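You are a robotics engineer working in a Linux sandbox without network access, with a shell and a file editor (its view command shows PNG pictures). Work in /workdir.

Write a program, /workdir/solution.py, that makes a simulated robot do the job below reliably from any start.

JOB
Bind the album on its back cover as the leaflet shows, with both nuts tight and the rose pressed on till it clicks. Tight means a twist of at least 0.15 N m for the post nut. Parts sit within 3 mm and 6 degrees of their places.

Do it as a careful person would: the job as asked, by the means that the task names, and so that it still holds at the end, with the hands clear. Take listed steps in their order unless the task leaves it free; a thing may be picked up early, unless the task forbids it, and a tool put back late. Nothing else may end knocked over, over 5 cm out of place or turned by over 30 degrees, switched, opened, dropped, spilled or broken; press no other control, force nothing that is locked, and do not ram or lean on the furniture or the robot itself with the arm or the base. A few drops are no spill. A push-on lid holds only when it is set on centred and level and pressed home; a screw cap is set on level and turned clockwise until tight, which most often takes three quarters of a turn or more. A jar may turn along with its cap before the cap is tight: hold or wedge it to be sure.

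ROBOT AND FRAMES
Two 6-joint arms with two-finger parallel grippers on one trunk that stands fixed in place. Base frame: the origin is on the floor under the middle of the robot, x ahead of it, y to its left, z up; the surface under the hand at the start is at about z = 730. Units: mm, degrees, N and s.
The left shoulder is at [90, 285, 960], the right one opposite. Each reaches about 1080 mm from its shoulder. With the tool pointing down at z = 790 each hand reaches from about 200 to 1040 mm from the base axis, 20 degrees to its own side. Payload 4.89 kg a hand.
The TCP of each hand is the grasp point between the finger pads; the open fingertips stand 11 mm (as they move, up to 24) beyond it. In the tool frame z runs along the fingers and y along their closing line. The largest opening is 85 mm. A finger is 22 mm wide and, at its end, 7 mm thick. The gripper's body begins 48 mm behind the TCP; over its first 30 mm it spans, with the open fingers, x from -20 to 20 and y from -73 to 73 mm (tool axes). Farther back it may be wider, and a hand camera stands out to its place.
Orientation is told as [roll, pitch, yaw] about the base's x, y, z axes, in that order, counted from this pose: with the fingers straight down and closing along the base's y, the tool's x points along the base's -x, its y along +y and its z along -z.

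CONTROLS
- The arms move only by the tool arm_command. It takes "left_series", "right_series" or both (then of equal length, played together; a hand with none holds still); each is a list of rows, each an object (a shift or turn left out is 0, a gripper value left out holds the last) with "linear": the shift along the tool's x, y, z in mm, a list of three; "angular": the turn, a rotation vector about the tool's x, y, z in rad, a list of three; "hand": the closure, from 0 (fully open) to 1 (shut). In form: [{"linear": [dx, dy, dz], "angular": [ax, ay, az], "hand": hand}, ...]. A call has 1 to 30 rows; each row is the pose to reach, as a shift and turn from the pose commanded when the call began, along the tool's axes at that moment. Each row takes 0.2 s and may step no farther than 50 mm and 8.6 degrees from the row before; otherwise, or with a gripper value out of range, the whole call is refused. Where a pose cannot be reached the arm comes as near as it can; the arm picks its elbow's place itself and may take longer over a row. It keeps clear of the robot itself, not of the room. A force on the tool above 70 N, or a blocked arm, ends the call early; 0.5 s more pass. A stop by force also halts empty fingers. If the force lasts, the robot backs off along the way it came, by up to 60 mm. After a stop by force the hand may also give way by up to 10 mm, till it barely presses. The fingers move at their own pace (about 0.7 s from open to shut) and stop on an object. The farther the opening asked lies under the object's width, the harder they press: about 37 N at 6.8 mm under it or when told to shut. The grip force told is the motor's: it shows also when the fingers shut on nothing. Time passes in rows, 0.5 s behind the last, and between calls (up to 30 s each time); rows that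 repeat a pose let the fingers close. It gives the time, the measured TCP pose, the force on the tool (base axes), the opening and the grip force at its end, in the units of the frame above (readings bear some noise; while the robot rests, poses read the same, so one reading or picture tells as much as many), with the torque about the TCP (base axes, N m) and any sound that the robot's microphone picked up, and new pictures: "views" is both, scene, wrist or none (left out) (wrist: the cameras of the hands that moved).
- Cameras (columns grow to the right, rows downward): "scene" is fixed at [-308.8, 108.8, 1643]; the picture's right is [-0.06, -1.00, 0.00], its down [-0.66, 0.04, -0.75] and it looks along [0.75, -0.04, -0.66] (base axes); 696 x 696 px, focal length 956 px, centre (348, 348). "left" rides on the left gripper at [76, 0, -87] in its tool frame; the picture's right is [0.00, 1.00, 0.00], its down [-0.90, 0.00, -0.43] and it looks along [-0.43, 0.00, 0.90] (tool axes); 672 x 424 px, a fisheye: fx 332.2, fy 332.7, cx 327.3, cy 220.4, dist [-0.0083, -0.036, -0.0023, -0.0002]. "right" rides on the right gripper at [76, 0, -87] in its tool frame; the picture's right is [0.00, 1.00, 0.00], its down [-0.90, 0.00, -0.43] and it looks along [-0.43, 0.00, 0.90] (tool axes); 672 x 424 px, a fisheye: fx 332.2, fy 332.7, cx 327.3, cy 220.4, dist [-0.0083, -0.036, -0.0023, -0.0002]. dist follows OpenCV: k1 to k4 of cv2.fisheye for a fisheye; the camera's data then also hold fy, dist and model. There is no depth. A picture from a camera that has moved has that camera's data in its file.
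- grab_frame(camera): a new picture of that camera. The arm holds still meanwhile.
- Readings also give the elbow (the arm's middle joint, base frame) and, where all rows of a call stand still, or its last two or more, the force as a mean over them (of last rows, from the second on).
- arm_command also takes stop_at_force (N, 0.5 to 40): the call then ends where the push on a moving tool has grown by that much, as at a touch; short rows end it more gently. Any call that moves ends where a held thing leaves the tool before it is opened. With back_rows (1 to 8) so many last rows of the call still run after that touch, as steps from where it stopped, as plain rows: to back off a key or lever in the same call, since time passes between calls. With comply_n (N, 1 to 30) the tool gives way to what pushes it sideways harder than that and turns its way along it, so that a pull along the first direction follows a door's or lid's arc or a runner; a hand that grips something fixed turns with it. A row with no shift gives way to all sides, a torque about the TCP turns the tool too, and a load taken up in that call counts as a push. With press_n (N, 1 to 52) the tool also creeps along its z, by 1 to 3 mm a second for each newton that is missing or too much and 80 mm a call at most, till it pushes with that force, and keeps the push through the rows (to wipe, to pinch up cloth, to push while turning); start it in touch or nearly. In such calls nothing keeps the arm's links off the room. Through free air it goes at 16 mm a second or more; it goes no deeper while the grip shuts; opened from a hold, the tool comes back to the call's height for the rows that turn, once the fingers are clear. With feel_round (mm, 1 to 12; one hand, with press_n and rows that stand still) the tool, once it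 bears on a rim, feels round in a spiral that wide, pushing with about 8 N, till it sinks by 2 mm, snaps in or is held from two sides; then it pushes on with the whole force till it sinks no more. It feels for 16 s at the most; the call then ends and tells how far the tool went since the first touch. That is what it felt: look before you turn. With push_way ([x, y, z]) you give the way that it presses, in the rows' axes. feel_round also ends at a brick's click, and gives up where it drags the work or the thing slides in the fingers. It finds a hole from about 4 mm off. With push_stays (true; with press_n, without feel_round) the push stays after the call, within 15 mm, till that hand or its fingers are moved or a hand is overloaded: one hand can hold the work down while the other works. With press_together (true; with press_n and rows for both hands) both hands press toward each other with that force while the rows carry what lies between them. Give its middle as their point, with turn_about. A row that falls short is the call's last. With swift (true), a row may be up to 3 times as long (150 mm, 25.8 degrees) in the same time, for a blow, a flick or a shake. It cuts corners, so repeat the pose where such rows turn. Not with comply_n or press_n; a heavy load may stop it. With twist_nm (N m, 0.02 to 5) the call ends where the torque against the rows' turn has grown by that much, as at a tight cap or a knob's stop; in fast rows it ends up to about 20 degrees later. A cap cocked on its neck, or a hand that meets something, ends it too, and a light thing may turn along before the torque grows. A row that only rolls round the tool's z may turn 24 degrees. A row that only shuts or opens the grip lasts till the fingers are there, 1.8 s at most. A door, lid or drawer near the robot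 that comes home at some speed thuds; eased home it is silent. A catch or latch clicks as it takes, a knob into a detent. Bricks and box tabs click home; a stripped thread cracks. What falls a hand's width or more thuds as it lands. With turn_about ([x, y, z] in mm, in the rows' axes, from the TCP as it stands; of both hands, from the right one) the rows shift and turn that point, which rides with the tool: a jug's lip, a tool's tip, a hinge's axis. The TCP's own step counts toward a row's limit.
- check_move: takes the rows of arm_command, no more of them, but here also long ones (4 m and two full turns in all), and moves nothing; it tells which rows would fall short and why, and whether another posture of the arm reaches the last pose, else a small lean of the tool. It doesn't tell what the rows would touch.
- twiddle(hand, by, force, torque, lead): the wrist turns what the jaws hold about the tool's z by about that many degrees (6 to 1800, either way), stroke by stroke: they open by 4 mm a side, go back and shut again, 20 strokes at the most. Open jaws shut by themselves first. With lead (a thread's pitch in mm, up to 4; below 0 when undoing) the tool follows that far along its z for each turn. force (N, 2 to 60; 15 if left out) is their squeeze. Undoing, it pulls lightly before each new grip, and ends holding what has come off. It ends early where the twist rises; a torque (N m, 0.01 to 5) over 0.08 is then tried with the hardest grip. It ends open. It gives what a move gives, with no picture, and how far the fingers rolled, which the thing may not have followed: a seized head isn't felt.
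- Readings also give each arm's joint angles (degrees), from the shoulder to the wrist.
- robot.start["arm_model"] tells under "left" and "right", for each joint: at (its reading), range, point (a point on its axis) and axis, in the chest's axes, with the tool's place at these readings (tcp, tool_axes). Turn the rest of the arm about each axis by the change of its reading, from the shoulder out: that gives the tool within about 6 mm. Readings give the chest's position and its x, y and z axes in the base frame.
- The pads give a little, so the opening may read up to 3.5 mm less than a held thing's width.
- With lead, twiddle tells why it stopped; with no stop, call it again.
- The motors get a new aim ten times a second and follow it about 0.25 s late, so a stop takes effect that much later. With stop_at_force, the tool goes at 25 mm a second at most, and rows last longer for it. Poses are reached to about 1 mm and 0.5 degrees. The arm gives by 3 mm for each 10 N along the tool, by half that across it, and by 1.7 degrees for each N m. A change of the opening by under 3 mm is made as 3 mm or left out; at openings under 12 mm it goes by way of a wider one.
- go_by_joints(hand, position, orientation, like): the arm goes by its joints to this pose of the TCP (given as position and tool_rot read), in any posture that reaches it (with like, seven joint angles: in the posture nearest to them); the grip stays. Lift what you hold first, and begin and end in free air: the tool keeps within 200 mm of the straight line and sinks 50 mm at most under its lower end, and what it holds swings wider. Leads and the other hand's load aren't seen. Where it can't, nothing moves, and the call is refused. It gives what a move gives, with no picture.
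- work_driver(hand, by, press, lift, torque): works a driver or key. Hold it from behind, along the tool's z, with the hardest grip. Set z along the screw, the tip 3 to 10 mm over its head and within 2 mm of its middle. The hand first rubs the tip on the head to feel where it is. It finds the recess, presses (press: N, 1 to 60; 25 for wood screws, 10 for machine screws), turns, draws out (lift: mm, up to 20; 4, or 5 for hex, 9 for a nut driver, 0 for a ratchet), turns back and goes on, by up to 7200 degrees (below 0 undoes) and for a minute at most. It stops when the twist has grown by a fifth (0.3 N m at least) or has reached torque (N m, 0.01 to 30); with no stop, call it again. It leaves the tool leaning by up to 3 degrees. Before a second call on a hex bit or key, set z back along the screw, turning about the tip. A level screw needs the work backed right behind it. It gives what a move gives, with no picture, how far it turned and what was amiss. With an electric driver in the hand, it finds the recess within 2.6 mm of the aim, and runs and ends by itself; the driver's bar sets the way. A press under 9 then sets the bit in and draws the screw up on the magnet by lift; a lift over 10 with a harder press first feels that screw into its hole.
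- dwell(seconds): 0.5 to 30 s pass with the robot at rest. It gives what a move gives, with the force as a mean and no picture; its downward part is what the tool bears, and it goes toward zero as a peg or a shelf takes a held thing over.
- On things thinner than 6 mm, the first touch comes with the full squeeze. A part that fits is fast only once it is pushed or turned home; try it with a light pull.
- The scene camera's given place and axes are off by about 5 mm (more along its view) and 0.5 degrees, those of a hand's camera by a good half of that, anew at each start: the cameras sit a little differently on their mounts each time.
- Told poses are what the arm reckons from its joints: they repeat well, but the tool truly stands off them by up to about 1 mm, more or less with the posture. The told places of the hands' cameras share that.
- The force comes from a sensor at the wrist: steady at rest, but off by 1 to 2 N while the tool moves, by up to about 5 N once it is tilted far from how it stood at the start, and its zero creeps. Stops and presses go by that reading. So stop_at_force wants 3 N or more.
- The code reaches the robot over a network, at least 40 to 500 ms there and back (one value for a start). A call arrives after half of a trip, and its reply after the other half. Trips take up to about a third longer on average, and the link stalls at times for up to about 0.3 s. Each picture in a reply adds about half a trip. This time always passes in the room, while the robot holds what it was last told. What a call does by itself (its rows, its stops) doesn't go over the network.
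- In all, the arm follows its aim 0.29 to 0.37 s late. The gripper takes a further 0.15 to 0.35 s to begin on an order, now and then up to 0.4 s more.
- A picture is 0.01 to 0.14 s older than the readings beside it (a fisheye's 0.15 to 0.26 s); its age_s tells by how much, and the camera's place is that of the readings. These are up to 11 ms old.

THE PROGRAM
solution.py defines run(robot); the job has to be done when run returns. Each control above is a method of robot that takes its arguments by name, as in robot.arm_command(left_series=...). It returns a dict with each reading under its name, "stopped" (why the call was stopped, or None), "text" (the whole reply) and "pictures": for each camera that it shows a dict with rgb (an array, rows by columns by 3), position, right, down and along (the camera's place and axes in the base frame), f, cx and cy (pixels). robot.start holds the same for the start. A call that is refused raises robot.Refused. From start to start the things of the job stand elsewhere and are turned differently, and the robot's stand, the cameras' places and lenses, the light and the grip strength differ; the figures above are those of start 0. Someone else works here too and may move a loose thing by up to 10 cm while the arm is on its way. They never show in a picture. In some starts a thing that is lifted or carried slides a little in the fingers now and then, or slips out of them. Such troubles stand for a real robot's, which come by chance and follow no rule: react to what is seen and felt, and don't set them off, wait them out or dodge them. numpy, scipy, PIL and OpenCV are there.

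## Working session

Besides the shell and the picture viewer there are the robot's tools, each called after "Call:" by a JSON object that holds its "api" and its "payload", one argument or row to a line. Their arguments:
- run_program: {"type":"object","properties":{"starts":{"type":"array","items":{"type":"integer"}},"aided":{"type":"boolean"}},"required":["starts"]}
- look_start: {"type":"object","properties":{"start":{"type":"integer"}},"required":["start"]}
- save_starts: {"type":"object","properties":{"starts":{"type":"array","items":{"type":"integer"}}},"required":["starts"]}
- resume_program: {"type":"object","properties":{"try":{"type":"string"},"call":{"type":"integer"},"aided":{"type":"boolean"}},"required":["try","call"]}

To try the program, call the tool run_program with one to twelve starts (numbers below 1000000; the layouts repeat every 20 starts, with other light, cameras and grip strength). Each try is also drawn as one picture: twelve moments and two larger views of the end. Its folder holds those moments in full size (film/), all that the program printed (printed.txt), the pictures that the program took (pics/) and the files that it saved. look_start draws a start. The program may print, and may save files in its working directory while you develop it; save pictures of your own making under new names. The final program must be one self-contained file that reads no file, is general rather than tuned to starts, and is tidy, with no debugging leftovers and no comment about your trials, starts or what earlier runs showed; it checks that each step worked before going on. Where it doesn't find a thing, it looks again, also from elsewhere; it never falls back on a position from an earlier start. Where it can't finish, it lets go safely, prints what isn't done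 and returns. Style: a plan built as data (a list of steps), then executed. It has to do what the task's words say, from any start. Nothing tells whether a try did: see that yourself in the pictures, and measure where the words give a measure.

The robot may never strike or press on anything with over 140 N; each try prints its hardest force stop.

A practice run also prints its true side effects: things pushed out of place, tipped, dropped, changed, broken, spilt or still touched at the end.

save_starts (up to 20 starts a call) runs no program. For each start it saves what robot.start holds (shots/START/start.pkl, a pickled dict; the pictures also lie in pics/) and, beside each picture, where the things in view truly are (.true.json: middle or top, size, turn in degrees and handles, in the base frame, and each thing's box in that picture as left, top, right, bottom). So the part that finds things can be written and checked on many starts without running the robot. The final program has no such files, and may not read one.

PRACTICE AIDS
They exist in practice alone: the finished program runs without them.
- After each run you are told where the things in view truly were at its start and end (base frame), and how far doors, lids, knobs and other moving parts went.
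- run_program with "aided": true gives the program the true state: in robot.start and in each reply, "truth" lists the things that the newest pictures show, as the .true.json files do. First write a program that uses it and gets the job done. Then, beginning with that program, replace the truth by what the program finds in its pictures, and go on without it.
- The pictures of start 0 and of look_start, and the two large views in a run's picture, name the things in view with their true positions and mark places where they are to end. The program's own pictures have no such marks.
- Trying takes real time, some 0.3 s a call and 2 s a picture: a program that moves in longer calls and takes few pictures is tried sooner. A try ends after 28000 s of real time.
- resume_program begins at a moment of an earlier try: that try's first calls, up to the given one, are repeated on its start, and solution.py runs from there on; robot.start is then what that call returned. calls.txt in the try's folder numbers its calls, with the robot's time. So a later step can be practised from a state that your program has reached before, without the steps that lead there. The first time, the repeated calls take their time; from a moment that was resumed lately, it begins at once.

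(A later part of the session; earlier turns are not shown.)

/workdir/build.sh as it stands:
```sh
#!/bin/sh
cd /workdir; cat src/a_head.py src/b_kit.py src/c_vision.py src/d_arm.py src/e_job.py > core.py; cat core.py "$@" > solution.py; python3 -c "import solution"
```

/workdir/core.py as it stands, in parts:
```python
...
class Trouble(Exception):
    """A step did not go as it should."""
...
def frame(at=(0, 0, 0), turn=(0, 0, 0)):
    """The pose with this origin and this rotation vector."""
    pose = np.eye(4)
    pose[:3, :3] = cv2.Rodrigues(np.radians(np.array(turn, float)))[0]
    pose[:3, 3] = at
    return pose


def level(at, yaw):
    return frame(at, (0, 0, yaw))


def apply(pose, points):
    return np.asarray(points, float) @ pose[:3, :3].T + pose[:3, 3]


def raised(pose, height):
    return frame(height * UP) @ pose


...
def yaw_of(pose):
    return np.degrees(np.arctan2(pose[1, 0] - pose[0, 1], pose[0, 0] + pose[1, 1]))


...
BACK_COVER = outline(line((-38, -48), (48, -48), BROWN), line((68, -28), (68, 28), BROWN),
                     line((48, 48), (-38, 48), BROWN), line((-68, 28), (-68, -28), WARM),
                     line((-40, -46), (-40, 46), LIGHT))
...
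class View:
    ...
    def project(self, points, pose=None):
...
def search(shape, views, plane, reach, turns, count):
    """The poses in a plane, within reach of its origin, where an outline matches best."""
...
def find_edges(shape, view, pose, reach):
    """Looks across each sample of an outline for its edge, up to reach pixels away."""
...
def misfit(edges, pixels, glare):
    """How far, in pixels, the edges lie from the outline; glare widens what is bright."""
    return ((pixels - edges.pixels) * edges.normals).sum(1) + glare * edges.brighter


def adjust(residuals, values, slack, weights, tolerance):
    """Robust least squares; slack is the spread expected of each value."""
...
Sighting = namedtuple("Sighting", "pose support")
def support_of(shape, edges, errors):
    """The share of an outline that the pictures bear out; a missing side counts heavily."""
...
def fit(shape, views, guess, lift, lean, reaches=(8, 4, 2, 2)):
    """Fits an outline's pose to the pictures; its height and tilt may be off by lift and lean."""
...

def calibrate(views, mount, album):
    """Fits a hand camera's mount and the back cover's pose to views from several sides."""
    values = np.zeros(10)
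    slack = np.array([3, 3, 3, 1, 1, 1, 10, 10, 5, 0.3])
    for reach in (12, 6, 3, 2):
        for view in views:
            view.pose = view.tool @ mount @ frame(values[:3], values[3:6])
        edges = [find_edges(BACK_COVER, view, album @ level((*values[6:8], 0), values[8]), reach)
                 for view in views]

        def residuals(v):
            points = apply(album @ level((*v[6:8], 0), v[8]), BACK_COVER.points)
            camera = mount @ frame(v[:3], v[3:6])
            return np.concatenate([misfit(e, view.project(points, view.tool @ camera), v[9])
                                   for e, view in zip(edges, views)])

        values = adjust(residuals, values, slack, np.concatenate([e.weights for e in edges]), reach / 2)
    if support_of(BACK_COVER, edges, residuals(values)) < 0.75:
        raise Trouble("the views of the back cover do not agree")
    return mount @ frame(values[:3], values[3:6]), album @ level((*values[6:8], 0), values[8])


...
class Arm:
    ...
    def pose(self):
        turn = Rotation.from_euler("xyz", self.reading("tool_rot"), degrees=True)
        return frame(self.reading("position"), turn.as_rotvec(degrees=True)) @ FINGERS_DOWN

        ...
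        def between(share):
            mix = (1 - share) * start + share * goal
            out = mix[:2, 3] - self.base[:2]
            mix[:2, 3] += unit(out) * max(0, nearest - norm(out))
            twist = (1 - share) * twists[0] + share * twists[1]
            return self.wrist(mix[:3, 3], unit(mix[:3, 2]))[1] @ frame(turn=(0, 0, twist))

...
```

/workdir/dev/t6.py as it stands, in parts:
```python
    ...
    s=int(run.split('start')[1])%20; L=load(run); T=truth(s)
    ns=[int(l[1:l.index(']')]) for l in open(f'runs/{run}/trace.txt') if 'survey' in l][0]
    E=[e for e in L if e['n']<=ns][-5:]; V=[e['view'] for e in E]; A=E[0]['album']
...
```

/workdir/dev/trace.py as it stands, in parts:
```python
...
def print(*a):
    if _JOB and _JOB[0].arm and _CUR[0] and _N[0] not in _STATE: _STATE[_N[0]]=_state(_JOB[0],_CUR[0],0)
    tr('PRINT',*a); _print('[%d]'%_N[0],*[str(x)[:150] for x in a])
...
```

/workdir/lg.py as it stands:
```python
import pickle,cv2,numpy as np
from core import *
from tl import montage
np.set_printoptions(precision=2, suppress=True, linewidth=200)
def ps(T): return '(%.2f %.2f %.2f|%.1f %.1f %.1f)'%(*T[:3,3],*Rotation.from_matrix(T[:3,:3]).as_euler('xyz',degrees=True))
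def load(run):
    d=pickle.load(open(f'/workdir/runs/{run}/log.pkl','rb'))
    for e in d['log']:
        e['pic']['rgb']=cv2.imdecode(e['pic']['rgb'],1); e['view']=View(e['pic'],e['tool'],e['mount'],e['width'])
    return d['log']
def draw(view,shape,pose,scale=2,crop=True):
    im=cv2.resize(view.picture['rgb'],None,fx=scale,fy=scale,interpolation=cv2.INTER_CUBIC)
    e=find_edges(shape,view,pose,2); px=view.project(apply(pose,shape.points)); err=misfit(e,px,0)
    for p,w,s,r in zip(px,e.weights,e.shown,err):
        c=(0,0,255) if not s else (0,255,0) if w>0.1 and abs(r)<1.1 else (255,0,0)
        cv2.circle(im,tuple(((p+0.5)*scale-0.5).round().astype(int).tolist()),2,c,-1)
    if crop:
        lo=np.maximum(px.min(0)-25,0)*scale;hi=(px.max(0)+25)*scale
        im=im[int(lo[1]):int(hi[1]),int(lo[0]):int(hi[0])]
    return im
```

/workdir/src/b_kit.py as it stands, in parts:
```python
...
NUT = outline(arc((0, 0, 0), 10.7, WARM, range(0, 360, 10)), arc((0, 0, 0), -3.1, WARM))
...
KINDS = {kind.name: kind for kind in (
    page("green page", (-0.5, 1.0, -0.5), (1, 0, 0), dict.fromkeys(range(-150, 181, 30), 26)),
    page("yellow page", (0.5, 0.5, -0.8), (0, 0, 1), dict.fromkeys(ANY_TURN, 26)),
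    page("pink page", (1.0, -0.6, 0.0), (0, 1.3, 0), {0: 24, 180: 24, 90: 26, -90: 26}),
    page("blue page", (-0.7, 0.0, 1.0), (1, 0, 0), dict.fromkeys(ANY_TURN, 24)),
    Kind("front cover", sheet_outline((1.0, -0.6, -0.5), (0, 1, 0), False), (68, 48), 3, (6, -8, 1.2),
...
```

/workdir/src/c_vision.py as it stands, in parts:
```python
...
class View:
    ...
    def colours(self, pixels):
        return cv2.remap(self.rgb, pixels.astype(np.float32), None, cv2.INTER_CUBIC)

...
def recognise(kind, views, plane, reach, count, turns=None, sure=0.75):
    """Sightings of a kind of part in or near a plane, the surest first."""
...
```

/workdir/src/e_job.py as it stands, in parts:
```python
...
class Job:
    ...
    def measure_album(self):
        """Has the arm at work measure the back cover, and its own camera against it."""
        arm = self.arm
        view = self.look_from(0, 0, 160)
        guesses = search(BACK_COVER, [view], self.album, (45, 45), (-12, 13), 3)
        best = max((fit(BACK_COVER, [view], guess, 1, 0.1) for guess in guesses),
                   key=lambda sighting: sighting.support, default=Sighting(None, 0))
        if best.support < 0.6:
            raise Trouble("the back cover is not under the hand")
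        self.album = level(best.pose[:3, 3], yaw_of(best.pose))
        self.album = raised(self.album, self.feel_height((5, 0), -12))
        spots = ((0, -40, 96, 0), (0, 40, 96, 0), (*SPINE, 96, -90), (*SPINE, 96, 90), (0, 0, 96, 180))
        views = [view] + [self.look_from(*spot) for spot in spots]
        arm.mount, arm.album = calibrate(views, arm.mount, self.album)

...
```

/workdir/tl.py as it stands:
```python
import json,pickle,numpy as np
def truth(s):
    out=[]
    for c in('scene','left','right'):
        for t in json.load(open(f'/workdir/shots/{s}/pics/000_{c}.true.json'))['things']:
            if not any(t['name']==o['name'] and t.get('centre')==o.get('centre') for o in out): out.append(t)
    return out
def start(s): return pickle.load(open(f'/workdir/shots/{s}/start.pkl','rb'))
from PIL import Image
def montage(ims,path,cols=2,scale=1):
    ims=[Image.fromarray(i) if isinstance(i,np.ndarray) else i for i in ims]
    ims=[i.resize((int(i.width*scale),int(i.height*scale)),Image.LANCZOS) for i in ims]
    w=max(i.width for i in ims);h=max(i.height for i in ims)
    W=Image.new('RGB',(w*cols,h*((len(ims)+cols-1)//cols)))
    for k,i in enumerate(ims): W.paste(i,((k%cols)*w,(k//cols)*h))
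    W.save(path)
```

```bash
cd /workdir && cat > dev/u1.py <<'E'
from lg import *
L=load('015_start53')
print([(e['n'],e['side']) for e in L[:8]])
views=[e['view'] for e in L[:6]]
import core
so=core.support_of
def so2(shape,edges,err):
    r=so(shape,edges,err)
    shown = np.array([e.shown for e in edges]); borne=(np.array([e.weights for e in edges]) > 0.1) & (abs(err).reshape(shown.shape) < 1.1)
    print(r,[np.bincount(shape.groups,m.sum(0)) for m in (shown,borne)], shown.sum(1), borne.sum(1))
    return 1
core.support_of=so2
m,a=core.calibrate(views,L[0]['mount'],L[5]['album'])
print(ps(a),ps(m))
ims=[cv2.resize(draw(v,BACK_COVER,a,2,False),None,fx=0.6,fy=0.6,interpolation=cv2.INTER_AREA) for v in views]
im=np.vstack([np.hstack(ims[i:i+2]) for i in (0,2,4)])
cv2.imwrite('v/a.png',im[...,::-1])
E
PYTHONPATH=. python3 dev/u1.py; grep -n "def montage" -A12 tl.py
```

```text
10:def montage(ims,path,cols=2,scale=1):
11-    ims=[Image.fromarray(i) if isinstance(i,np.ndarray) else i for i in ims]
12-    ims=[i.resize((int(i.width*scale),int(i.height*scale)),Image.LANCZOS) for i in ims]
13-    w=max(i.width for i in ims);h=max(i.height for i in ims)
14-    W=Image.new('RGB',(w*cols,h*((len(ims)+cols-1)//cols)))
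15-    for k,i in enumerate(ims): W.paste(i,((k%cols)*w,(k//cols)*h))
16-    W.save(path)Traceback (most recent call last):
  File "/workdir/dev/u1.py", line 1, in <module>
    from lg import *
  File "/workdir/lg.py", line 1, in <module>
    import pickle,cv2,numpy as np
ModuleNotFoundError: No module named 'cv2'
```

View /workdir/v/a.png

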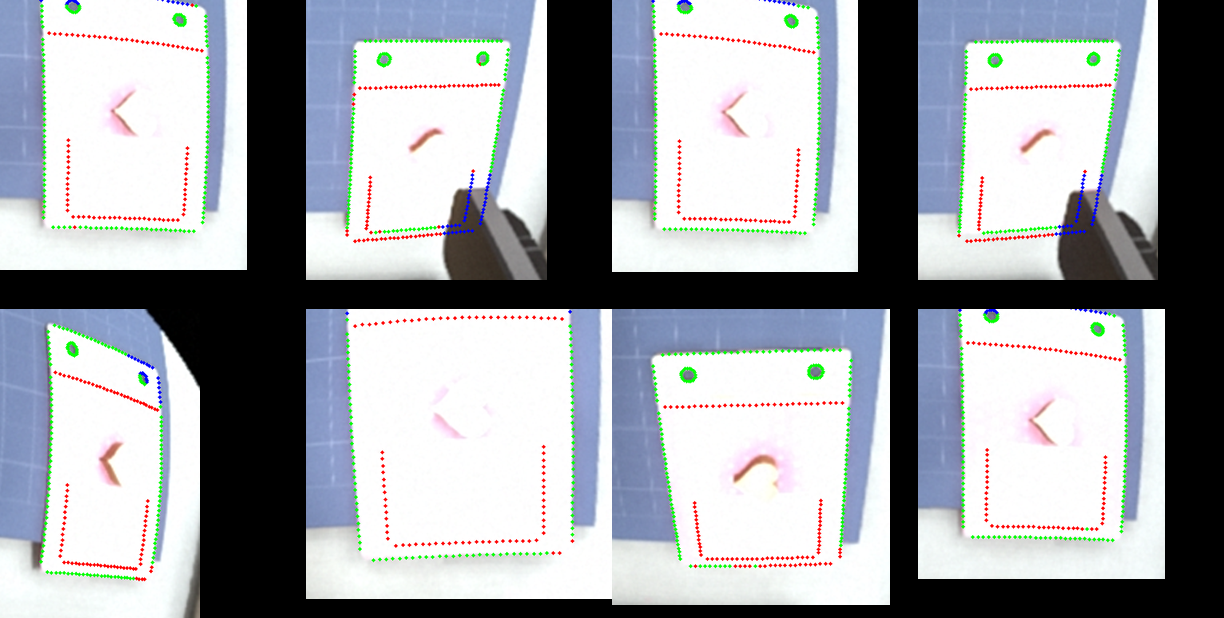

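```bash
cd /workdir && echo $PYTHONPATH; cat > py <<'E'
#!/bin/sh
cd /workdir; PYTHONPATH=/workdir:$PYTHONPATH exec python3 "$@"
E
chmod +x py; ./py dev/u1.py
```

```text
[(3, 'left'), (8, 'left'), (10, 'left'), (12, 'left'), (15, 'left'), (17, 'left'), (20, 'left'), (25, 'left')]
0.739612188365651 [array([159., 108., 167., 108., 180.]), array([101.,  70., 111.,  73., 179.])] [122 121 121 114 122 122] [122 121 120  76  65  30]
(729.13 54.12 739.30|0.0 0.0 -44.8) (77.43 -2.83 -90.53|-25.6 -0.2 90.2)
```

View /workdir/v/a.png

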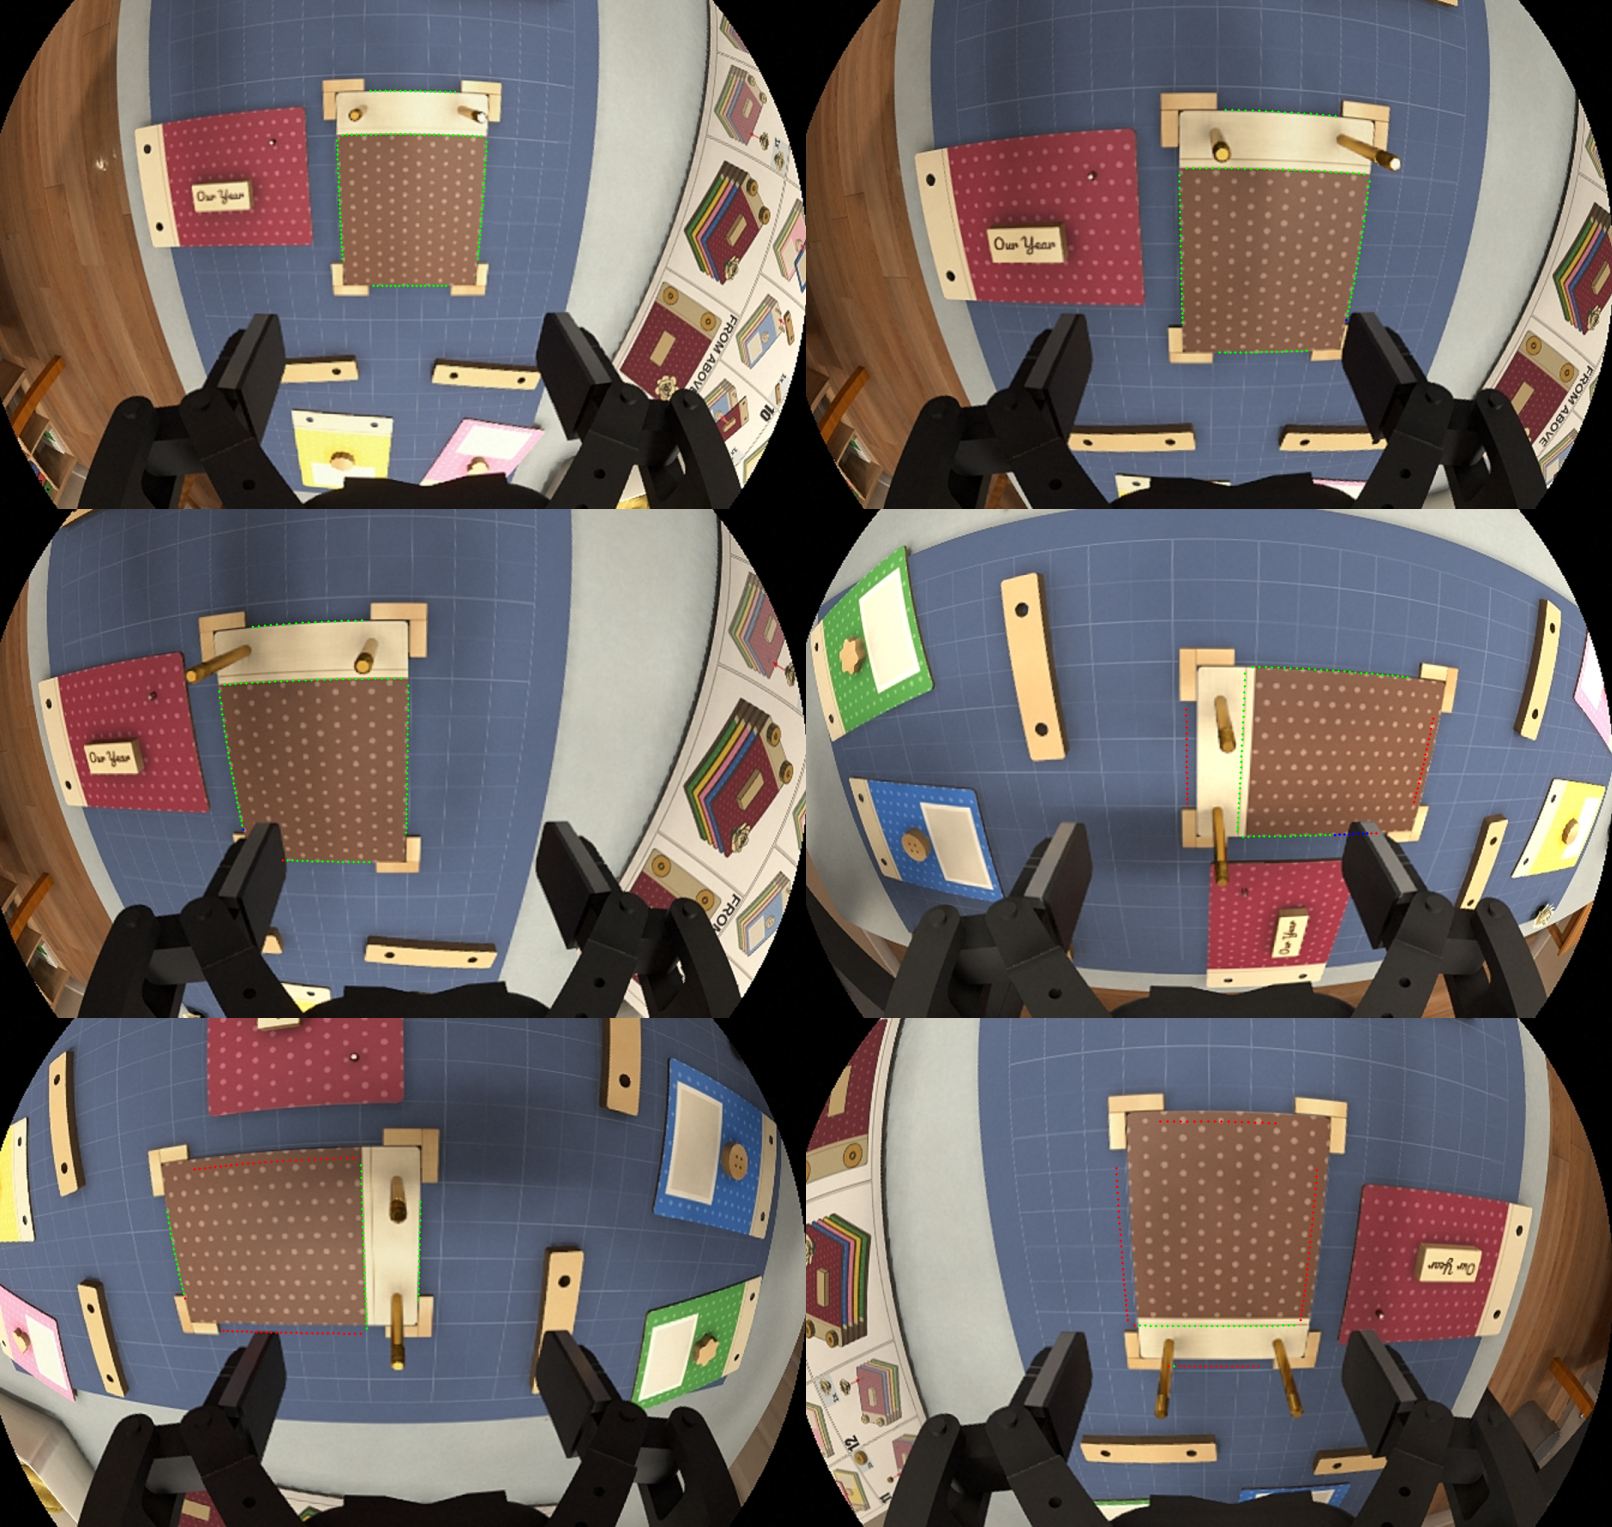

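```bash
cd /workdir && cat ed.py && cat > /tmp/e.py <<'E'
from ed import *
s=open(C).read()
i=s.index('def calibrate(')
s=s[:i]+'''def back_cover_in(view, near):
    """The back cover's pose as a single picture tells it."""
    guesses = search(BACK_COVER, [view], near, (45, 45), (-12, 13), 3)
    best = max((fit(BACK_COVER, [view], guess, 3, 1, (4, 3, 2)) for guess in guesses),
               key=lambda sighting: sighting.support, default=Sighting(None, 0))
    if best.support < 0.6:
        raise Trouble("the back cover is not under the hand")
    return best.pose


def calibrate(views, mount, album):
    """Fits a hand camera's mount and the back cover's pose to views from several sides."""
    edges = [find_edges(BACK_COVER, view, back_cover_in(view, album), 2) for view in views]

    def residuals(v):
        points = apply(album @ level((*v[6:8], 0), v[8]), BACK_COVER.points)
        camera = mount @ frame(v[:3], v[3:6])
        return np.concatenate([misfit(e, view.project(points, view.tool @ camera), v[9])
                               for e, view in zip(edges, views)])

    values, slack = np.zeros(10), np.array([3, 3, 3, 1, 1, 1, 10, 10, 5, 0.3])
    for tolerance in (30, 3, 1):
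        values = adjust(residuals, values, slack, np.concatenate([e.weights for e in edges]), tolerance)
    if support_of(BACK_COVER, edges, residuals(values)) < 0.75:
        raise Trouble("the views of the back cover do not agree")
    return mount @ frame(values[:3], values[3:6]), album @ level((*values[6:8], 0), values[8])
'''
open(C,'w').write(s)
between(J,'        guesses = search(BACK_COVER, [view], self.album, (45, 45)','        self.album = raised(self.album, self.feel_height','''        seen = back_cover_in(view, self.album)
        self.album = level((*seen[:2, 3], self.album[2, 3]), yaw_of(seen))
''')
E
cp core.py /tmp/core_old.py; ./py /tmp/e.py; sed -n '/def measure_album/,/def is_new/p' src/e_job.py; ./build.sh dev/trace.py
cat > dev/u2.py <<'E'
from lg import *
import glob,core
so=core.support_of; S=[]
def so2(*a): r=so(*a); S.append(r); return r
core.support_of=so2
for r in sorted(glob.glob('runs/01[35]*')):
    L=load(r[5:]); cal=[l for l in open(r+'/trace.txt') if '] cal' in l]
    for k in range(max(1,len(cal))):
        E=L[6*k:6*k+6]
        try: m,a=core.calibrate([e['view'] for e in E],E[0]['mount'],E[5]['album'])
        except Trouble as t: print(r,t); continue
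        old=[float(x) for x in cal[k].replace('(',' ').replace(')',' ').replace('|',' ').split()[3:]] if cal else np.zeros(12)
        print(r[-2:],'%.2f'%S[-1],a[:3,3]-old[:3],m[:3,3]-old[6:9])
E
./py dev/u2.py
```

```text
def sub(path,a,b,cnt=1):
    path='/workdir/'+path
    s=open(path).read(); assert s.count(a)>=1,(path,a); assert cnt!=1 or s.count(a)==1,(path,a,s.count(a)); open(path,'w').write(s.replace(a,b))
def between(path,a,b,new):
    path='/workdir/'+path
    s=open(path).read(); i=s.index(a); j=s.index(b,i) if b else len(s); open(path,'w').write(s[:i]+new+s[j:])
A,B,C,D,J,T='src/a_head.py','src/b_kit.py','src/c_vision.py','src/d_arm.py','src/e_job.py','dev/trace.py'
    def measure_album(self):
        """Has the arm at work measure the back cover, and its own camera against it."""
        arm = self.arm
        view = self.look_from(0, 0, 160)
        seen = back_cover_in(view, self.album)
        self.album = level((*seen[:2, 3], self.album[2, 3]), yaw_of(seen))
        self.album = raised(self.album, self.feel_height((5, 0), -12))
        spots = ((0, -40, 96, 0), (0, 40, 96, 0), (*SPINE, 96, -90), (*SPINE, 96, 90), (0, 0, 96, 180))
        views = [view] + [self.look_from(*spot) for spot in spots]
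        arm.mount, arm.album = calibrate(views, arm.mount, self.album)

    def is_new(self, kind, pose):
41 1.00 [-0. -0.  0.] [-0.   -0.01  0.  ]
42 1.00 [0. 0. 0.] [-0.01  0.01  0.  ]
43 1.00 [0. 0. 0.] [0. 0. 0.]
44 1.00 [-0.    0.01  0.  ] [-0.    0.01 -0.01]
45 1.00 [ 0. -0.  0.] [ 0.01 -0.    0.01]
46 1.00 [-0.  0.  0.] [ 0.01 -0.    0.01]
47 1.00 [-0.  0.  0.] [-0. -0. -0.]
48 1.00 [ 0.01 -0.    0.  ] [ 0.01 -0.01  0.01]
49 1.00 [ 0. -0.  0.] [-0.01 -0.01  0.  ]
50 1.00 [-0.01 -0.    0.  ] [ 0.   -0.02  0.  ]
51 1.00 [ 0. -0.  0.] [-0.01 -0.01 -0.  ]
52 1.00 [-0.01  0.    0.  ] [0.   0.01 0.  ]
52 1.00 [0.   0.01 0.  ] [ 0.02 -0.01 -0.  ]
53 0.99 [729.    50.42 739.3 ] [ 74.66  -5.35 -90.71]
54 1.00 [-0.  0.  0.] [-0. -0. -0.]
55 1.00 [ 0. -0.  0.] [ 0.01 -0.01  0.01]
55 1.00 [-0.01 -0.    0.  ] [-0.    0.   -0.01]
56 1.00 [0. 0. 0.] [-0.    0.01  0.  ]
56 1.00 [0. 0. 0.] [-0.    0.02 -0.01]
57 1.00 [-0.   -0.01  0.  ] [0.   0.01 0.  ]
57 1.00 [0.   0.01 0.  ] [ 0.02 -0.03  0.01]
58 1.00 [-0.  0.  0.] [-0.    0.01 -0.01]
59 1.00 [-0.01  0.    0.  ] [ 0.   -0.01 -0.  ]
59 1.00 [-0. -0.  0.] [0.   0.01 0.  ]
61 1.00 [-0. -0.  0.] [ 0.   -0.01 -0.01]
61 1.00 [-0. -0.  0.] [0.   0.01 0.01]
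63 1.00 [ 0. -0.  0.] [-0.02 -0.01 -0.01]
63 1.00 [-0. -0.  0.] [ 0.    0.01 -0.  ]
65 1.00 [-0.  0.  0.] [-0.02 -0.02  0.  ]
```

```bash
cd /workdir && grep -n "second spacer" runs/015_start52/trace.txt | head -2; sed -n '/DONE put on the second spacer/,$p' runs/015_start52/trace.txt | cut -c1-190 | head -30;  sed -n '/DONE put on the second spacer/,$p' runs/015_start59/trace.txt | cut -c1-190 | head -14
```

```text
44:[120] DONE put on the second spacer t 254.7
[120] DONE put on the second spacer t 254.7
[122] CHOOSE pink page right relay (3.72 -2.00 -29.96|-32.0 0.0 90.0)
[125]   follow True (1025.69 -85.18 738.17|0.0 0.0 -43.8) s1.00
[127]   follow True (1025.56 -85.25 738.09|0.0 0.0 -43.9) s1.00
[129] PRINT put on the pink page: the fingers missed the pink page
[132] CHOOSE pink page right relay (3.72 -2.00 -29.96|-32.0 0.0 90.0)
[134]   follow True (1029.82 -80.49 738.00|0.0 0.0 -42.8) s1.00
[136]   follow True (1029.67 -80.57 738.10|0.0 0.0 -42.9) s0.98
[138] PRINT put on the pink page: the fingers missed the pink page
[141] CHOOSE pink page right relay (5.32 -2.00 -30.34|-40.0 -0.0 90.0)
[143]   follow True (1034.99 -75.68 738.20|0.0 0.0 -42.3) s1.00
[145]   follow True (1034.80 -75.73 738.12|0.0 0.0 -42.3) s0.98
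[147] PRINT put on the pink page: the fingers missed the pink page
[150] CHOOSE pink page right relay (5.32 -2.00 -30.34|-40.0 -0.0 90.0)
[152]   follow True (1038.85 -68.88 737.94|0.0 0.0 -41.7) s1.00
[154]   follow True (1038.86 -68.84 737.69|0.0 0.0 -41.8) s0.98
[156] PRINT put on the pink page: the fingers missed the pink page
[159] CHOOSE pink page right relay (5.32 -2.00 -30.34|-40.0 -0.0 90.0)
[161]   follow True (1044.76 -60.97 738.27|0.0 0.0 -39.7) s1.00
[163]   follow True (1044.70 -60.94 737.92|0.0 0.0 -39.8) s0.99
[165] PRINT put on the pink page: the fingers missed the pink page
[167] PRINT put on the pink page: the pink page is out of reach
[167] FAILED put on the pink page t 330.9
[167] PRINT Not done: put on the pink page; put on the third spacer; put on the blue page; put on the fourth spacer; put on the front cover; set on the first nut; tighten the first nut; set 
[169] DONE take the hands away t 336.8
[169] cpu 13.633274285
[126] DONE put on the second spacer t 262.1
[128] CHOOSE pink page right relay (5.32 -2.00 -30.34|-40.0 -0.0 90.0)
[131]   follow True (1043.14 -105.35 737.58|0.0 0.0 -41.3) s1.00
[133]   follow True (1043.15 -105.23 737.34|0.0 0.0 -41.4) s0.98
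[135] PRINT put on the pink page: the fingers missed the pink page
[138] CHOOSE pink page right relay (5.32 -2.00 -30.34|-40.0 -0.0 90.0)
[140]   follow True (1048.66 -98.22 737.58|0.0 0.0 -40.8) s1.00
[142]   follow True (1048.59 -98.22 737.43|0.0 0.0 -41.0) s1.00
[144] PRINT put on the pink page: the fingers missed the pink page
[147] CHOOSE pink page right relay (5.32 -2.00 -30.34|-40.0 -0.0 90.0)
[149]   follow True (1055.53 -89.27 737.15|-5.6 0.2 -39.2) s1.00
[151]   follow True (1055.41 -89.33 737.25|-5.6 -0.0 -39.3) s0.99
[152] PRINT put on the pink page: the fingers met something over the pink page
[153] PRINT put on the pink page: the pink page is out of reach
```

```bash
cd /workdir && cat > dev/u3.py <<'E'
from lg import *
def rect(v,pose,half=22,px=12):
    s=np.arange(-half*px,half*px)/px; x,y=np.meshgrid(s,-s)
    im=v.colours(v.project(apply(pose,np.dstack([x,y,0*x])))).clip(0,255).astype(np.uint8)
    for k in range(-20,21,5):
        c=int((k+half)*px); im[c,::4]=0; im[::4,c]=0
    return im
L=load('015_start52'); e={x['n']:x for x in L}
P=level((1025.56,-85.25,738.09),-43.9)
ims=[rect(e[n]['view'],P@frame((2,0,9))) for n in (125,127)]
ims.append(cv2.resize(e[127]['pic']['rgb'][100:364,200:464],None,fx=2,fy=2,interpolation=cv2.INTER_CUBIC))
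L=load('015_start58')
for name in ('pink page','green page','yellow page'):
    i=[k for k,x in enumerate(L) if x['held']==name][0]
    h=L[i]; pose=recognise(KINDS[name],[L[i-2]['view'],L[i-1]['view']],L[i-1]['tool']@frame((0,0,25))@h['hold'],(12,12),2,(-8,9))[0].pose
    ims.append(rect(L[i-2]['view'],pose@frame((2,0,9))))
montage(ims,'v/a.png',3)
E
./py dev/u3.py; sed -n 128,130p runs/015_start52/calls.txt
```

```text
128 269.9 s arm_command
129 271.8 s arm_command
130 274.3 s arm_command
```

View /workdir/v/a.png

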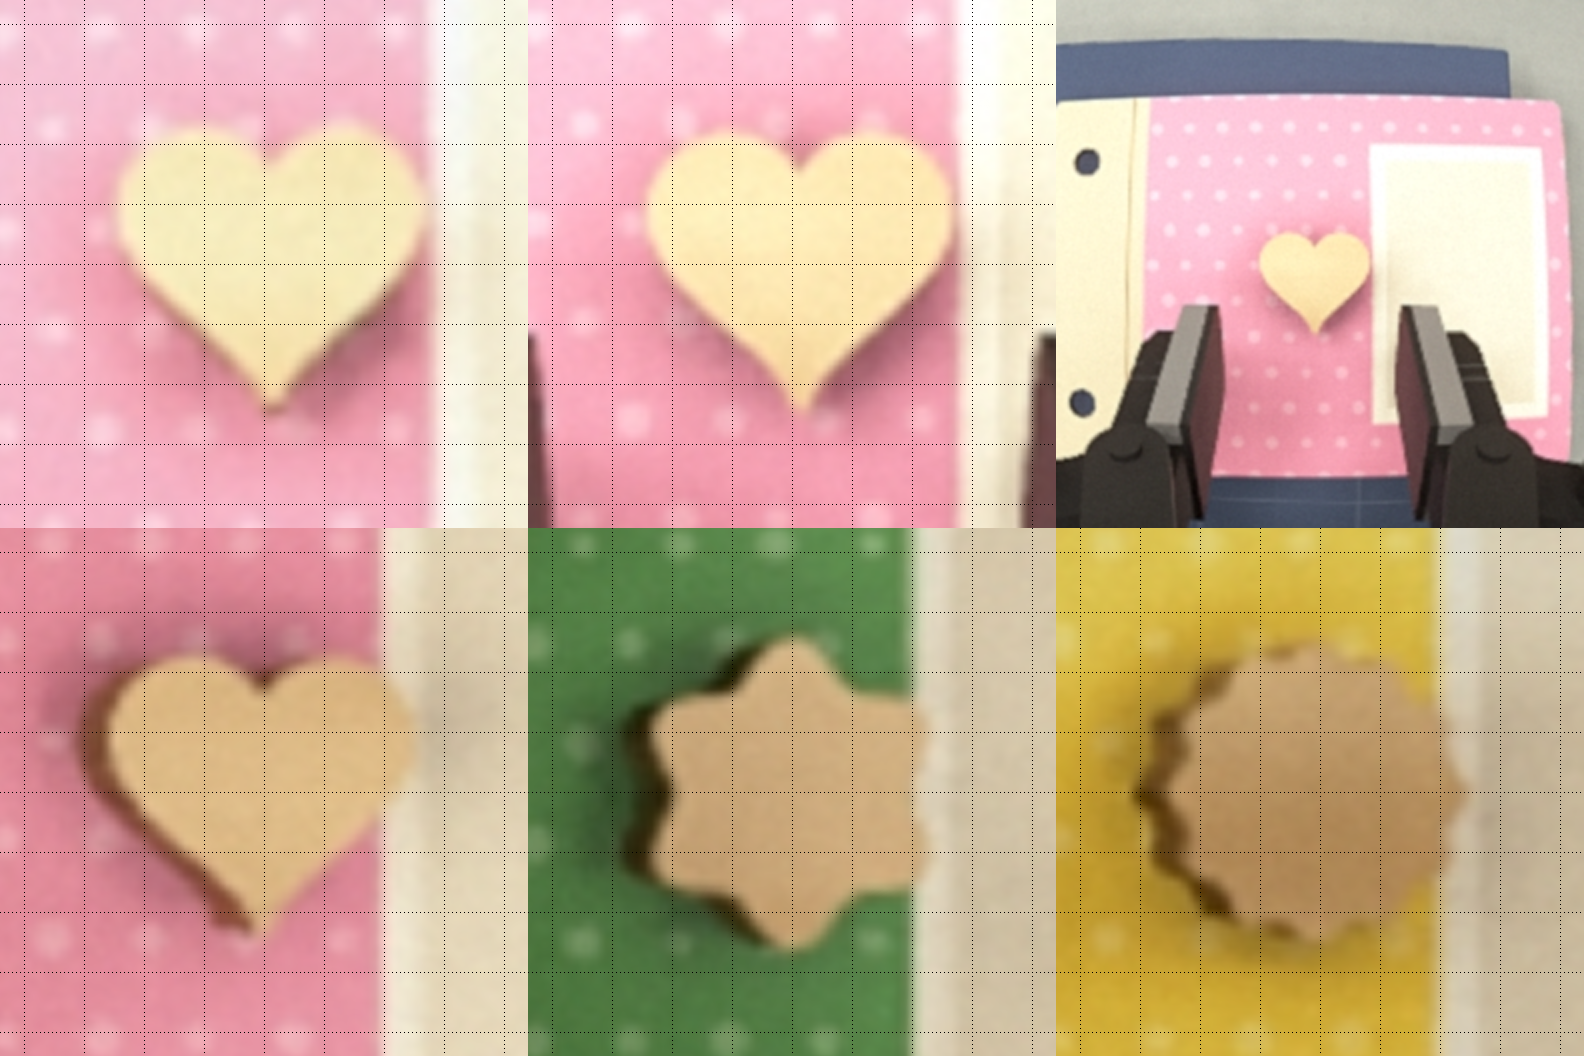

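```bash
cd /workdir && for s in 57 65; do echo == $s; sed -n '/DONE put on the front cover/,$p' runs/015_start$s/trace.txt | cut -c1-230 | head -52; done
```

```text
== 57
[259] DONE put on the front cover t 490.4
[261] CHOOSE nut left direct (0.00 0.00 -14.50|0.0 0.0 -15.0)
[263]   follow True (450.54 1.79 748.30|-0.0 0.0 -50.5) s1.00
[265]   follow True (451.44 1.04 745.56|0.0 0.0 -55.2) s1.00
[269]   hold (-0.13 0.11 -14.63|0.1 -0.2 -8.0) s0.84 w 21.6 F [-0.2  0.  -0.4] at (-260.63 -180.12 83.97|0.0 -0.1 -2.9)
[271]   hold (-0.06 0.01 -14.62|0.1 -0.2 -13.2) s0.75 w 21.6 F [ 0.1  0.1 -0.9] at (-57.06 31.55 79.78|0.1 -0.3 9.8)
[275]   lined (-0.55 0.61 0.18|-0.3 -0.5 -0.0)
[276]   > arm_command {'stop_at_force': 5} [745.6, 5.0, 823.2] [-0.8, 0.4, 1.4] [-0.08, -0.11, 0.0] 21.6 ['stopped in row 6 (left hand): touch']
[277]   hold (-0.05 0.04 -14.61|0.2 -0.3 -19.7) s0.68 w 21.6 F [-0.8  0.1  0.8] at (-56.46 30.93 68.79|-0.0 0.0 8.5)
[278] DONE set on the first nut t 522.7
[281] PRINT tighten the first nut: the nut is not seen on its post
[283] PRINT tighten the first nut: the nut is not seen on its post
[285] PRINT tighten the first nut: the nut is not seen on its post
[287] PRINT tighten the first nut: the nut is not seen on its post
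[289] PRINT tighten the first nut: the nut is not seen on its post
[291] PRINT tighten the first nut: the nut is not seen on its post
[291] FAILED tighten the first nut t 540.4
[291] PRINT Not done: tighten the first nut; set on the second nut; tighten the second nut; press on the rose
[292] DONE take the hands away t 544.4
[292] cpu 18.856713793999997
== 65
[224] DONE put on the front cover t 411.4
[226] CHOOSE nut right direct (0.00 0.00 -14.50|0.0 0.0 -105.0)
[228]   follow True (294.51 -239.65 748.80|0.0 0.0 -89.9) s1.00
[230]   follow True (294.53 -239.61 748.80|0.0 0.0 -89.9) s1.00
[233]   > arm_command {} [294.4, -239.6, 839.7] [0.1, -0.2, 0.4] [0.02, 0.05, 0.01] 0.0 ['stopped in row 5 (right hand): the held thing left the tool; the commanded pose is now the measured one']
[233] PRINT set on the first nut: stopped in row 5 (right hand): the held thing left the tool; the commanded pose is now the measured one
[238] LOOKFOR nut (-289.29 -155.92 85.70|0.1 0.0 0.1) -> (-320.44 -168.16 5.11|-0.2 0.5 -0.0)
[239] CHOOSE nut right direct (0.00 0.00 -14.50|0.0 0.0 -105.0)
[245] LOOKFOR nut (-320.44 -168.16 5.11|-0.2 0.5 -0.0) -> (-320.48 -168.22 4.65|0.1 -0.2 -0.0)
[245]   follow False (282.01 -208.66 745.41|-0.2 0.5 -90.0) s0.21
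[246] CHOOSE nut right direct (0.00 0.00 -14.50|0.0 0.0 -105.0)
[248]   follow True (280.60 -208.84 748.80|-0.0 -0.0 -90.0) s0.77
[254] LOOKFOR nut (-320.25 -169.57 8.50|-0.0 -0.0 -0.0) -> (-320.57 -168.25 4.57|-0.0 -0.1 0.0)
[254]   follow False (280.60 -208.84 748.80|-0.0 -0.0 -90.0) s0.21
[255] CHOOSE nut right direct (0.00 0.00 -14.50|0.0 0.0 -105.0)
[257]   follow True (280.70 -208.85 748.80|-0.0 -0.0 -90.2) s0.77
[263] LOOKFOR nut (-320.24 -169.47 8.50|-0.0 -0.0 -0.2) -> (-320.42 -168.33 4.76|0.1 -0.3 -0.0)
[263]   follow False (280.70 -208.85 748.80|-0.0 -0.0 -90.2) s0.23
[264] CHOOSE nut right direct (0.00 0.00 -14.50|0.0 0.0 -105.0)
[266]   follow True (280.78 -209.00 748.80|-0.0 -0.0 -90.0) s0.79
[272] LOOKFOR nut (-320.09 -169.39 8.50|-0.0 -0.0 -0.0) -> (-320.58 -168.38 4.44|0.0 -0.3 0.0)
[272]   follow False (280.78 -209.00 748.80|-0.0 -0.0 -90.0) s0.20
[273] CHOOSE nut right direct (0.00 0.00 -14.50|0.0 0.0 -105.0)
[275]   follow True (280.96 -208.88 748.80|-0.0 -0.0 -90.0) s0.79
[281] LOOKFOR nut (-320.21 -169.21 8.50|-0.0 -0.0 0.0) -> (-320.63 -168.21 4.64|-0.2 -0.3 0.0)
[281]   follow False (280.96 -208.88 748.80|-0.0 -0.0 -90.0) s0.25
[282] CHOOSE nut right direct (0.00 -0.00 -14.50|0.0 0.0 -150.0)
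[285]   follow True (282.11 -208.35 744.93|0.0 0.0 -89.9) s0.77
[292] LOOKFOR nut (-320.74 -168.06 4.63|0.0 0.0 0.0) -> (-320.50 -168.19 4.42|0.2 -0.3 0.0)
[292]   follow False (282.11 -208.35 744.93|0.0 0.0 -89.9) s0.29
[293] CHOOSE nut right direct (0.00 0.00 -14.50|0.0 0.0 -105.0)
[295]   follow True (280.70 -208.89 748.80|-0.0 -0.0 -90.0) s0.79
[301] LOOKFOR nut (-320.20 -169.47 8.50|-0.0 -0.0 0.0) -> (-320.50 -168.28 3.75|-0.3 -0.2 0.0)
[301]   follow False (280.70 -208.89 748.80|-0.0 -0.0 -90.0) s0.22
[302] CHOOSE nut right direct (0.00 0.00 -14.50|0.0 0.0 -120.0)
[308] LOOKFOR nut (-320.50 -168.28 3.75|-0.3 -0.2 0.0) -> (-320.58 -168.19 4.12|-0.1 -0.4 0.0)
[308]   follow False (281.89 -208.59 744.05|-0.3 -0.2 -89.9) s0.21
[308] PRINT set on the first nut: the nut could not be taken
[309] CHOOSE nut right direct (0.00 0.00 -14.50|0.0 0.0 -165.0)
[312]   follow True (282.11 -208.49 745.40|0.0 0.0 -90.0) s0.79
[319] LOOKFOR nut (-320.60 -168.06 5.10|0.0 0.0 0.0) -> (-320.49 -168.37 4.08|0.2 -0.3 -0.0)
[319]   follow False (282.11 -208.49 745.40|0.0 0.0 -90.0) s0.23
[320] CHOOSE nut right direct (0.00 0.00 -14.50|0.0 0.0 -105.0)
[322]   follow True (280.83 -208.84 748.80|-0.0 0.0 -89.9) s0.77
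[328] LOOKFOR nut (-320.25 -169.34 8.50|-0.0 0.0 0.1) -> (-320.35 -168.58 3.68|0.2 -0.4 -0.0)
[328]   follow False (280.83 -208.84 748.80|-0.0 0.0 -89.9) s0.29
[329] CHOOSE nut right direct (0.00 0.00 -14.50|0.0 0.0 -120.0)
[331]   follow True (282.02 -208.86 746.26|0.0 0.0 -90.0) s0.79
[337] LOOKFOR nut (-320.23 -168.15 5.96|0.0 0.0 -0.0) -> (-320.57 -168.33 4.85|-0.2 -0.0 0.0)
[337]   follow False (282.02 -208.86 746.26|0.0 0.0 -90.0) s0.29
[338] CHOOSE nut right direct (0.00 0.00 -14.50|0.0 0.0 -105.0)
[340]   follow True (280.91 -208.74 748.80|-0.0 -0.0 -90.0) s0.79
```

```bash
cd /workdir && cat > dev/u4.py <<'E'
from lg import *
def crop(e,pose,shape=NUT,r=50,sc=4,dots=True):
    v=e['view']; c=v.project(pose[:3,3]).round().astype(int)
    im=draw(v,shape,pose,sc,False) if dots else cv2.resize(v.picture['rgb'],None,fx=sc,fy=sc,interpolation=cv2.INTER_CUBIC)
    im=np.pad(im,((r*sc,r*sc),(r*sc,r*sc),(0,0)))
    return im[c[1]*sc:(c[1]+2*r)*sc,c[0]*sc:(c[0]+2*r)*sc]
if __name__=='__main__':
    L=load('015_start57'); e={x['n']:x for x in L}
    ims=[crop(e[265],level((451.44,1.04,745.56),0))]
    for n,m in ((269,271),(271,277),(277,281)): ims.append(crop(e[n],e[n]['tool']@e[m]['hold']))
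    ims.append(crop(e[281],e[281]['album']@frame((-57,31,66)),dots=False))
    L=load('015_start65'); e={x['n']:x for x in L}
    print([n for n in e if 233<n<256])
    for n in (238,248,250): ims.append(crop(e[n],level((282,-208.7,745),0),dots=False))
    montage(ims,'v/a.png',4)
E
./py dev/u4.py; for r in runs/01[35]*; do grep -B1 "DONE set on" $r/trace.txt | grep hold | sed "s/.*hold/${r: -2}/" | cut -c1-150; done
```

```text
[236, 238, 241, 243, 245, 248, 250, 252, 254]
42 (-0.44 -0.06 -14.44|-0.2 -0.0 -72.7) s1.00 w 22.0 F [-0.4 -0.3  0.1] at (-56.97 30.93 67.86|-0.2 0.1 -13.5)
42 (0.31 -0.09 -14.74|-0.2 0.3 -89.9) s0.98 w 21.3 F [ 1.4 -0.4 -0.8] at (-56.77 -32.87 68.16|0.2 0.7 -30.2)
46 (0.05 0.06 -14.45|-0.4 -0.1 -105.2) s1.00 w 21.2 F [-0.4 -0.5  0.7] at (-56.41 30.86 67.55|-0.2 -0.0 -45.2)
47 (-0.10 -0.12 -14.22|-0.0 -0.3 -105.1) s0.82 w 21.8 F [ 0.  -1.7  0.9] at (-57.10 31.16 67.48|-0.3 -0.3 -30.1)
47 (-0.11 -0.04 -13.98|0.3 0.2 -90.9) s0.77 w 21.8 F [-0.6 -8.   2.9] at (-61.07 -31.43 67.62|0.3 -0.7 -19.0)
48 (0.89 0.10 -15.03|0.2 0.3 -89.0) s0.78 w 22.0 F [-0.3 -7.7  4. ] at (-55.72 33.28 65.47|-0.0 -0.5 -13.2)
48 (1.43 0.31 -14.32|-0.2 -0.3 -75.2) s0.78 w 22.0 F [ 0.8  0.5 -0.2] at (-57.51 -30.56 66.58|-0.3 -1.1 -0.3)
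50 (-0.11 0.32 -15.22|-0.0 0.0 -89.6) s0.95 w 21.3 F [-0.6  0.5  0.3] at (-56.79 30.83 67.58|0.1 0.1 -30.0)
50 (0.08 0.37 -13.94|-0.0 -0.2 -75.2) s0.98 w 21.7 F [ 0.2 -1.1 -0.2] at (-57.39 -32.20 67.26|0.5 -0.6 -15.3)
51 (1.23 0.09 -14.91|0.2 -0.0 -110.7) s0.69 w 21.6 F [-2.  -2.1  2.8] at (-57.06 33.25 63.88|0.1 -0.2 -38.2)
51 (0.40 0.07 -14.89|-0.0 -0.0 -115.2) s0.95 w 22.1 F [1.4 0.5 0.7] at (-55.41 -33.11 66.62|-0.0 1.2 -40.2)
54 (-0.25 0.07 -13.93|0.1 -0.1 -120.2) s0.84 w 21.8 F [-0.9  0.3 -0.9] at (-57.33 31.07 67.07|-0.1 -0.0 -45.0)
54 (-0.07 0.38 -14.93|-0.1 -0.6 -106.2) s0.77 w 21.8 F [ 0.4 -1.9 -1.7] at (-62.14 -30.66 66.66|0.3 -1.5 -29.9)
55 (-0.94 0.17 -14.28|-0.0 -0.0 -15.3) s1.00 w 21.8 F [ 0.9 -0.1  0. ] at (-56.99 30.68 67.12|-0.0 -0.1 0.1)
55 (0.23 0.14 -14.42|0.1 0.1 0.3) s0.98 w 21.8 F [-0.8  0.6  3.7] at (-56.98 -31.09 66.78|-0.1 -0.2 15.0)
56 (0.15 -0.13 -14.31|0.0 0.1 -89.8) s0.83 w 21.3 F [0.9 1.2 0.5] at (-56.65 31.14 67.09|-0.1 0.2 -14.6)
56 (1.22 -0.12 -14.08|0.2 -0.3 -71.5) s0.82 w 21.3 F [5.8 2.7 4.5] at (-56.05 -36.16 67.02|0.5 -0.2 4.9)
57 (-0.05 0.04 -14.61|0.2 -0.3 -19.7) s0.68 w 21.6 F [-0.8  0.1  0.8] at (-56.46 30.93 68.79|-0.0 0.0 8.5)
58 (-0.67 0.12 -14.58|0.3 0.2 -93.2) s0.82 w 21.6 F [ 0.6  0.5 -0.3] at (-57.51 31.36 67.42|0.1 -0.1 -15.0)
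58 (0.29 0.16 -14.51|0.3 -0.3 -105.0) s0.82 w 21.6 F [ 0.8  0.3 -0.7] at (-57.39 -31.14 66.99|0.2 -0.3 -30.0)
61 (-0.59 -0.06 -14.05|-0.1 -0.4 -30.2) s1.00 w 21.1 F [-0.3  0.   0.3] at (-57.14 29.70 66.95|0.5 -0.1 -0.7)
61 (2.65 -0.24 -14.39|0.1 0.1 -22.8) s0.63 w 21.1 F [ 4.4 -0.3  2.2] at (-58.16 -33.32 65.83|0.1 -0.2 6.1)
63 (-0.06 -0.08 -14.67|0.2 0.0 -75.1) s1.00 w 22.1 F [-0.6 -0.9  0.3] at (-57.41 31.11 66.93|0.0 -0.0 -15.4)
63 (0.11 -0.01 -14.47|0.2 -0.4 -75.1) s1.00 w 21.6 F [-0.9 -0.3  0.7] at (-56.91 -31.55 67.03|0.3 -0.1 -14.9)
```

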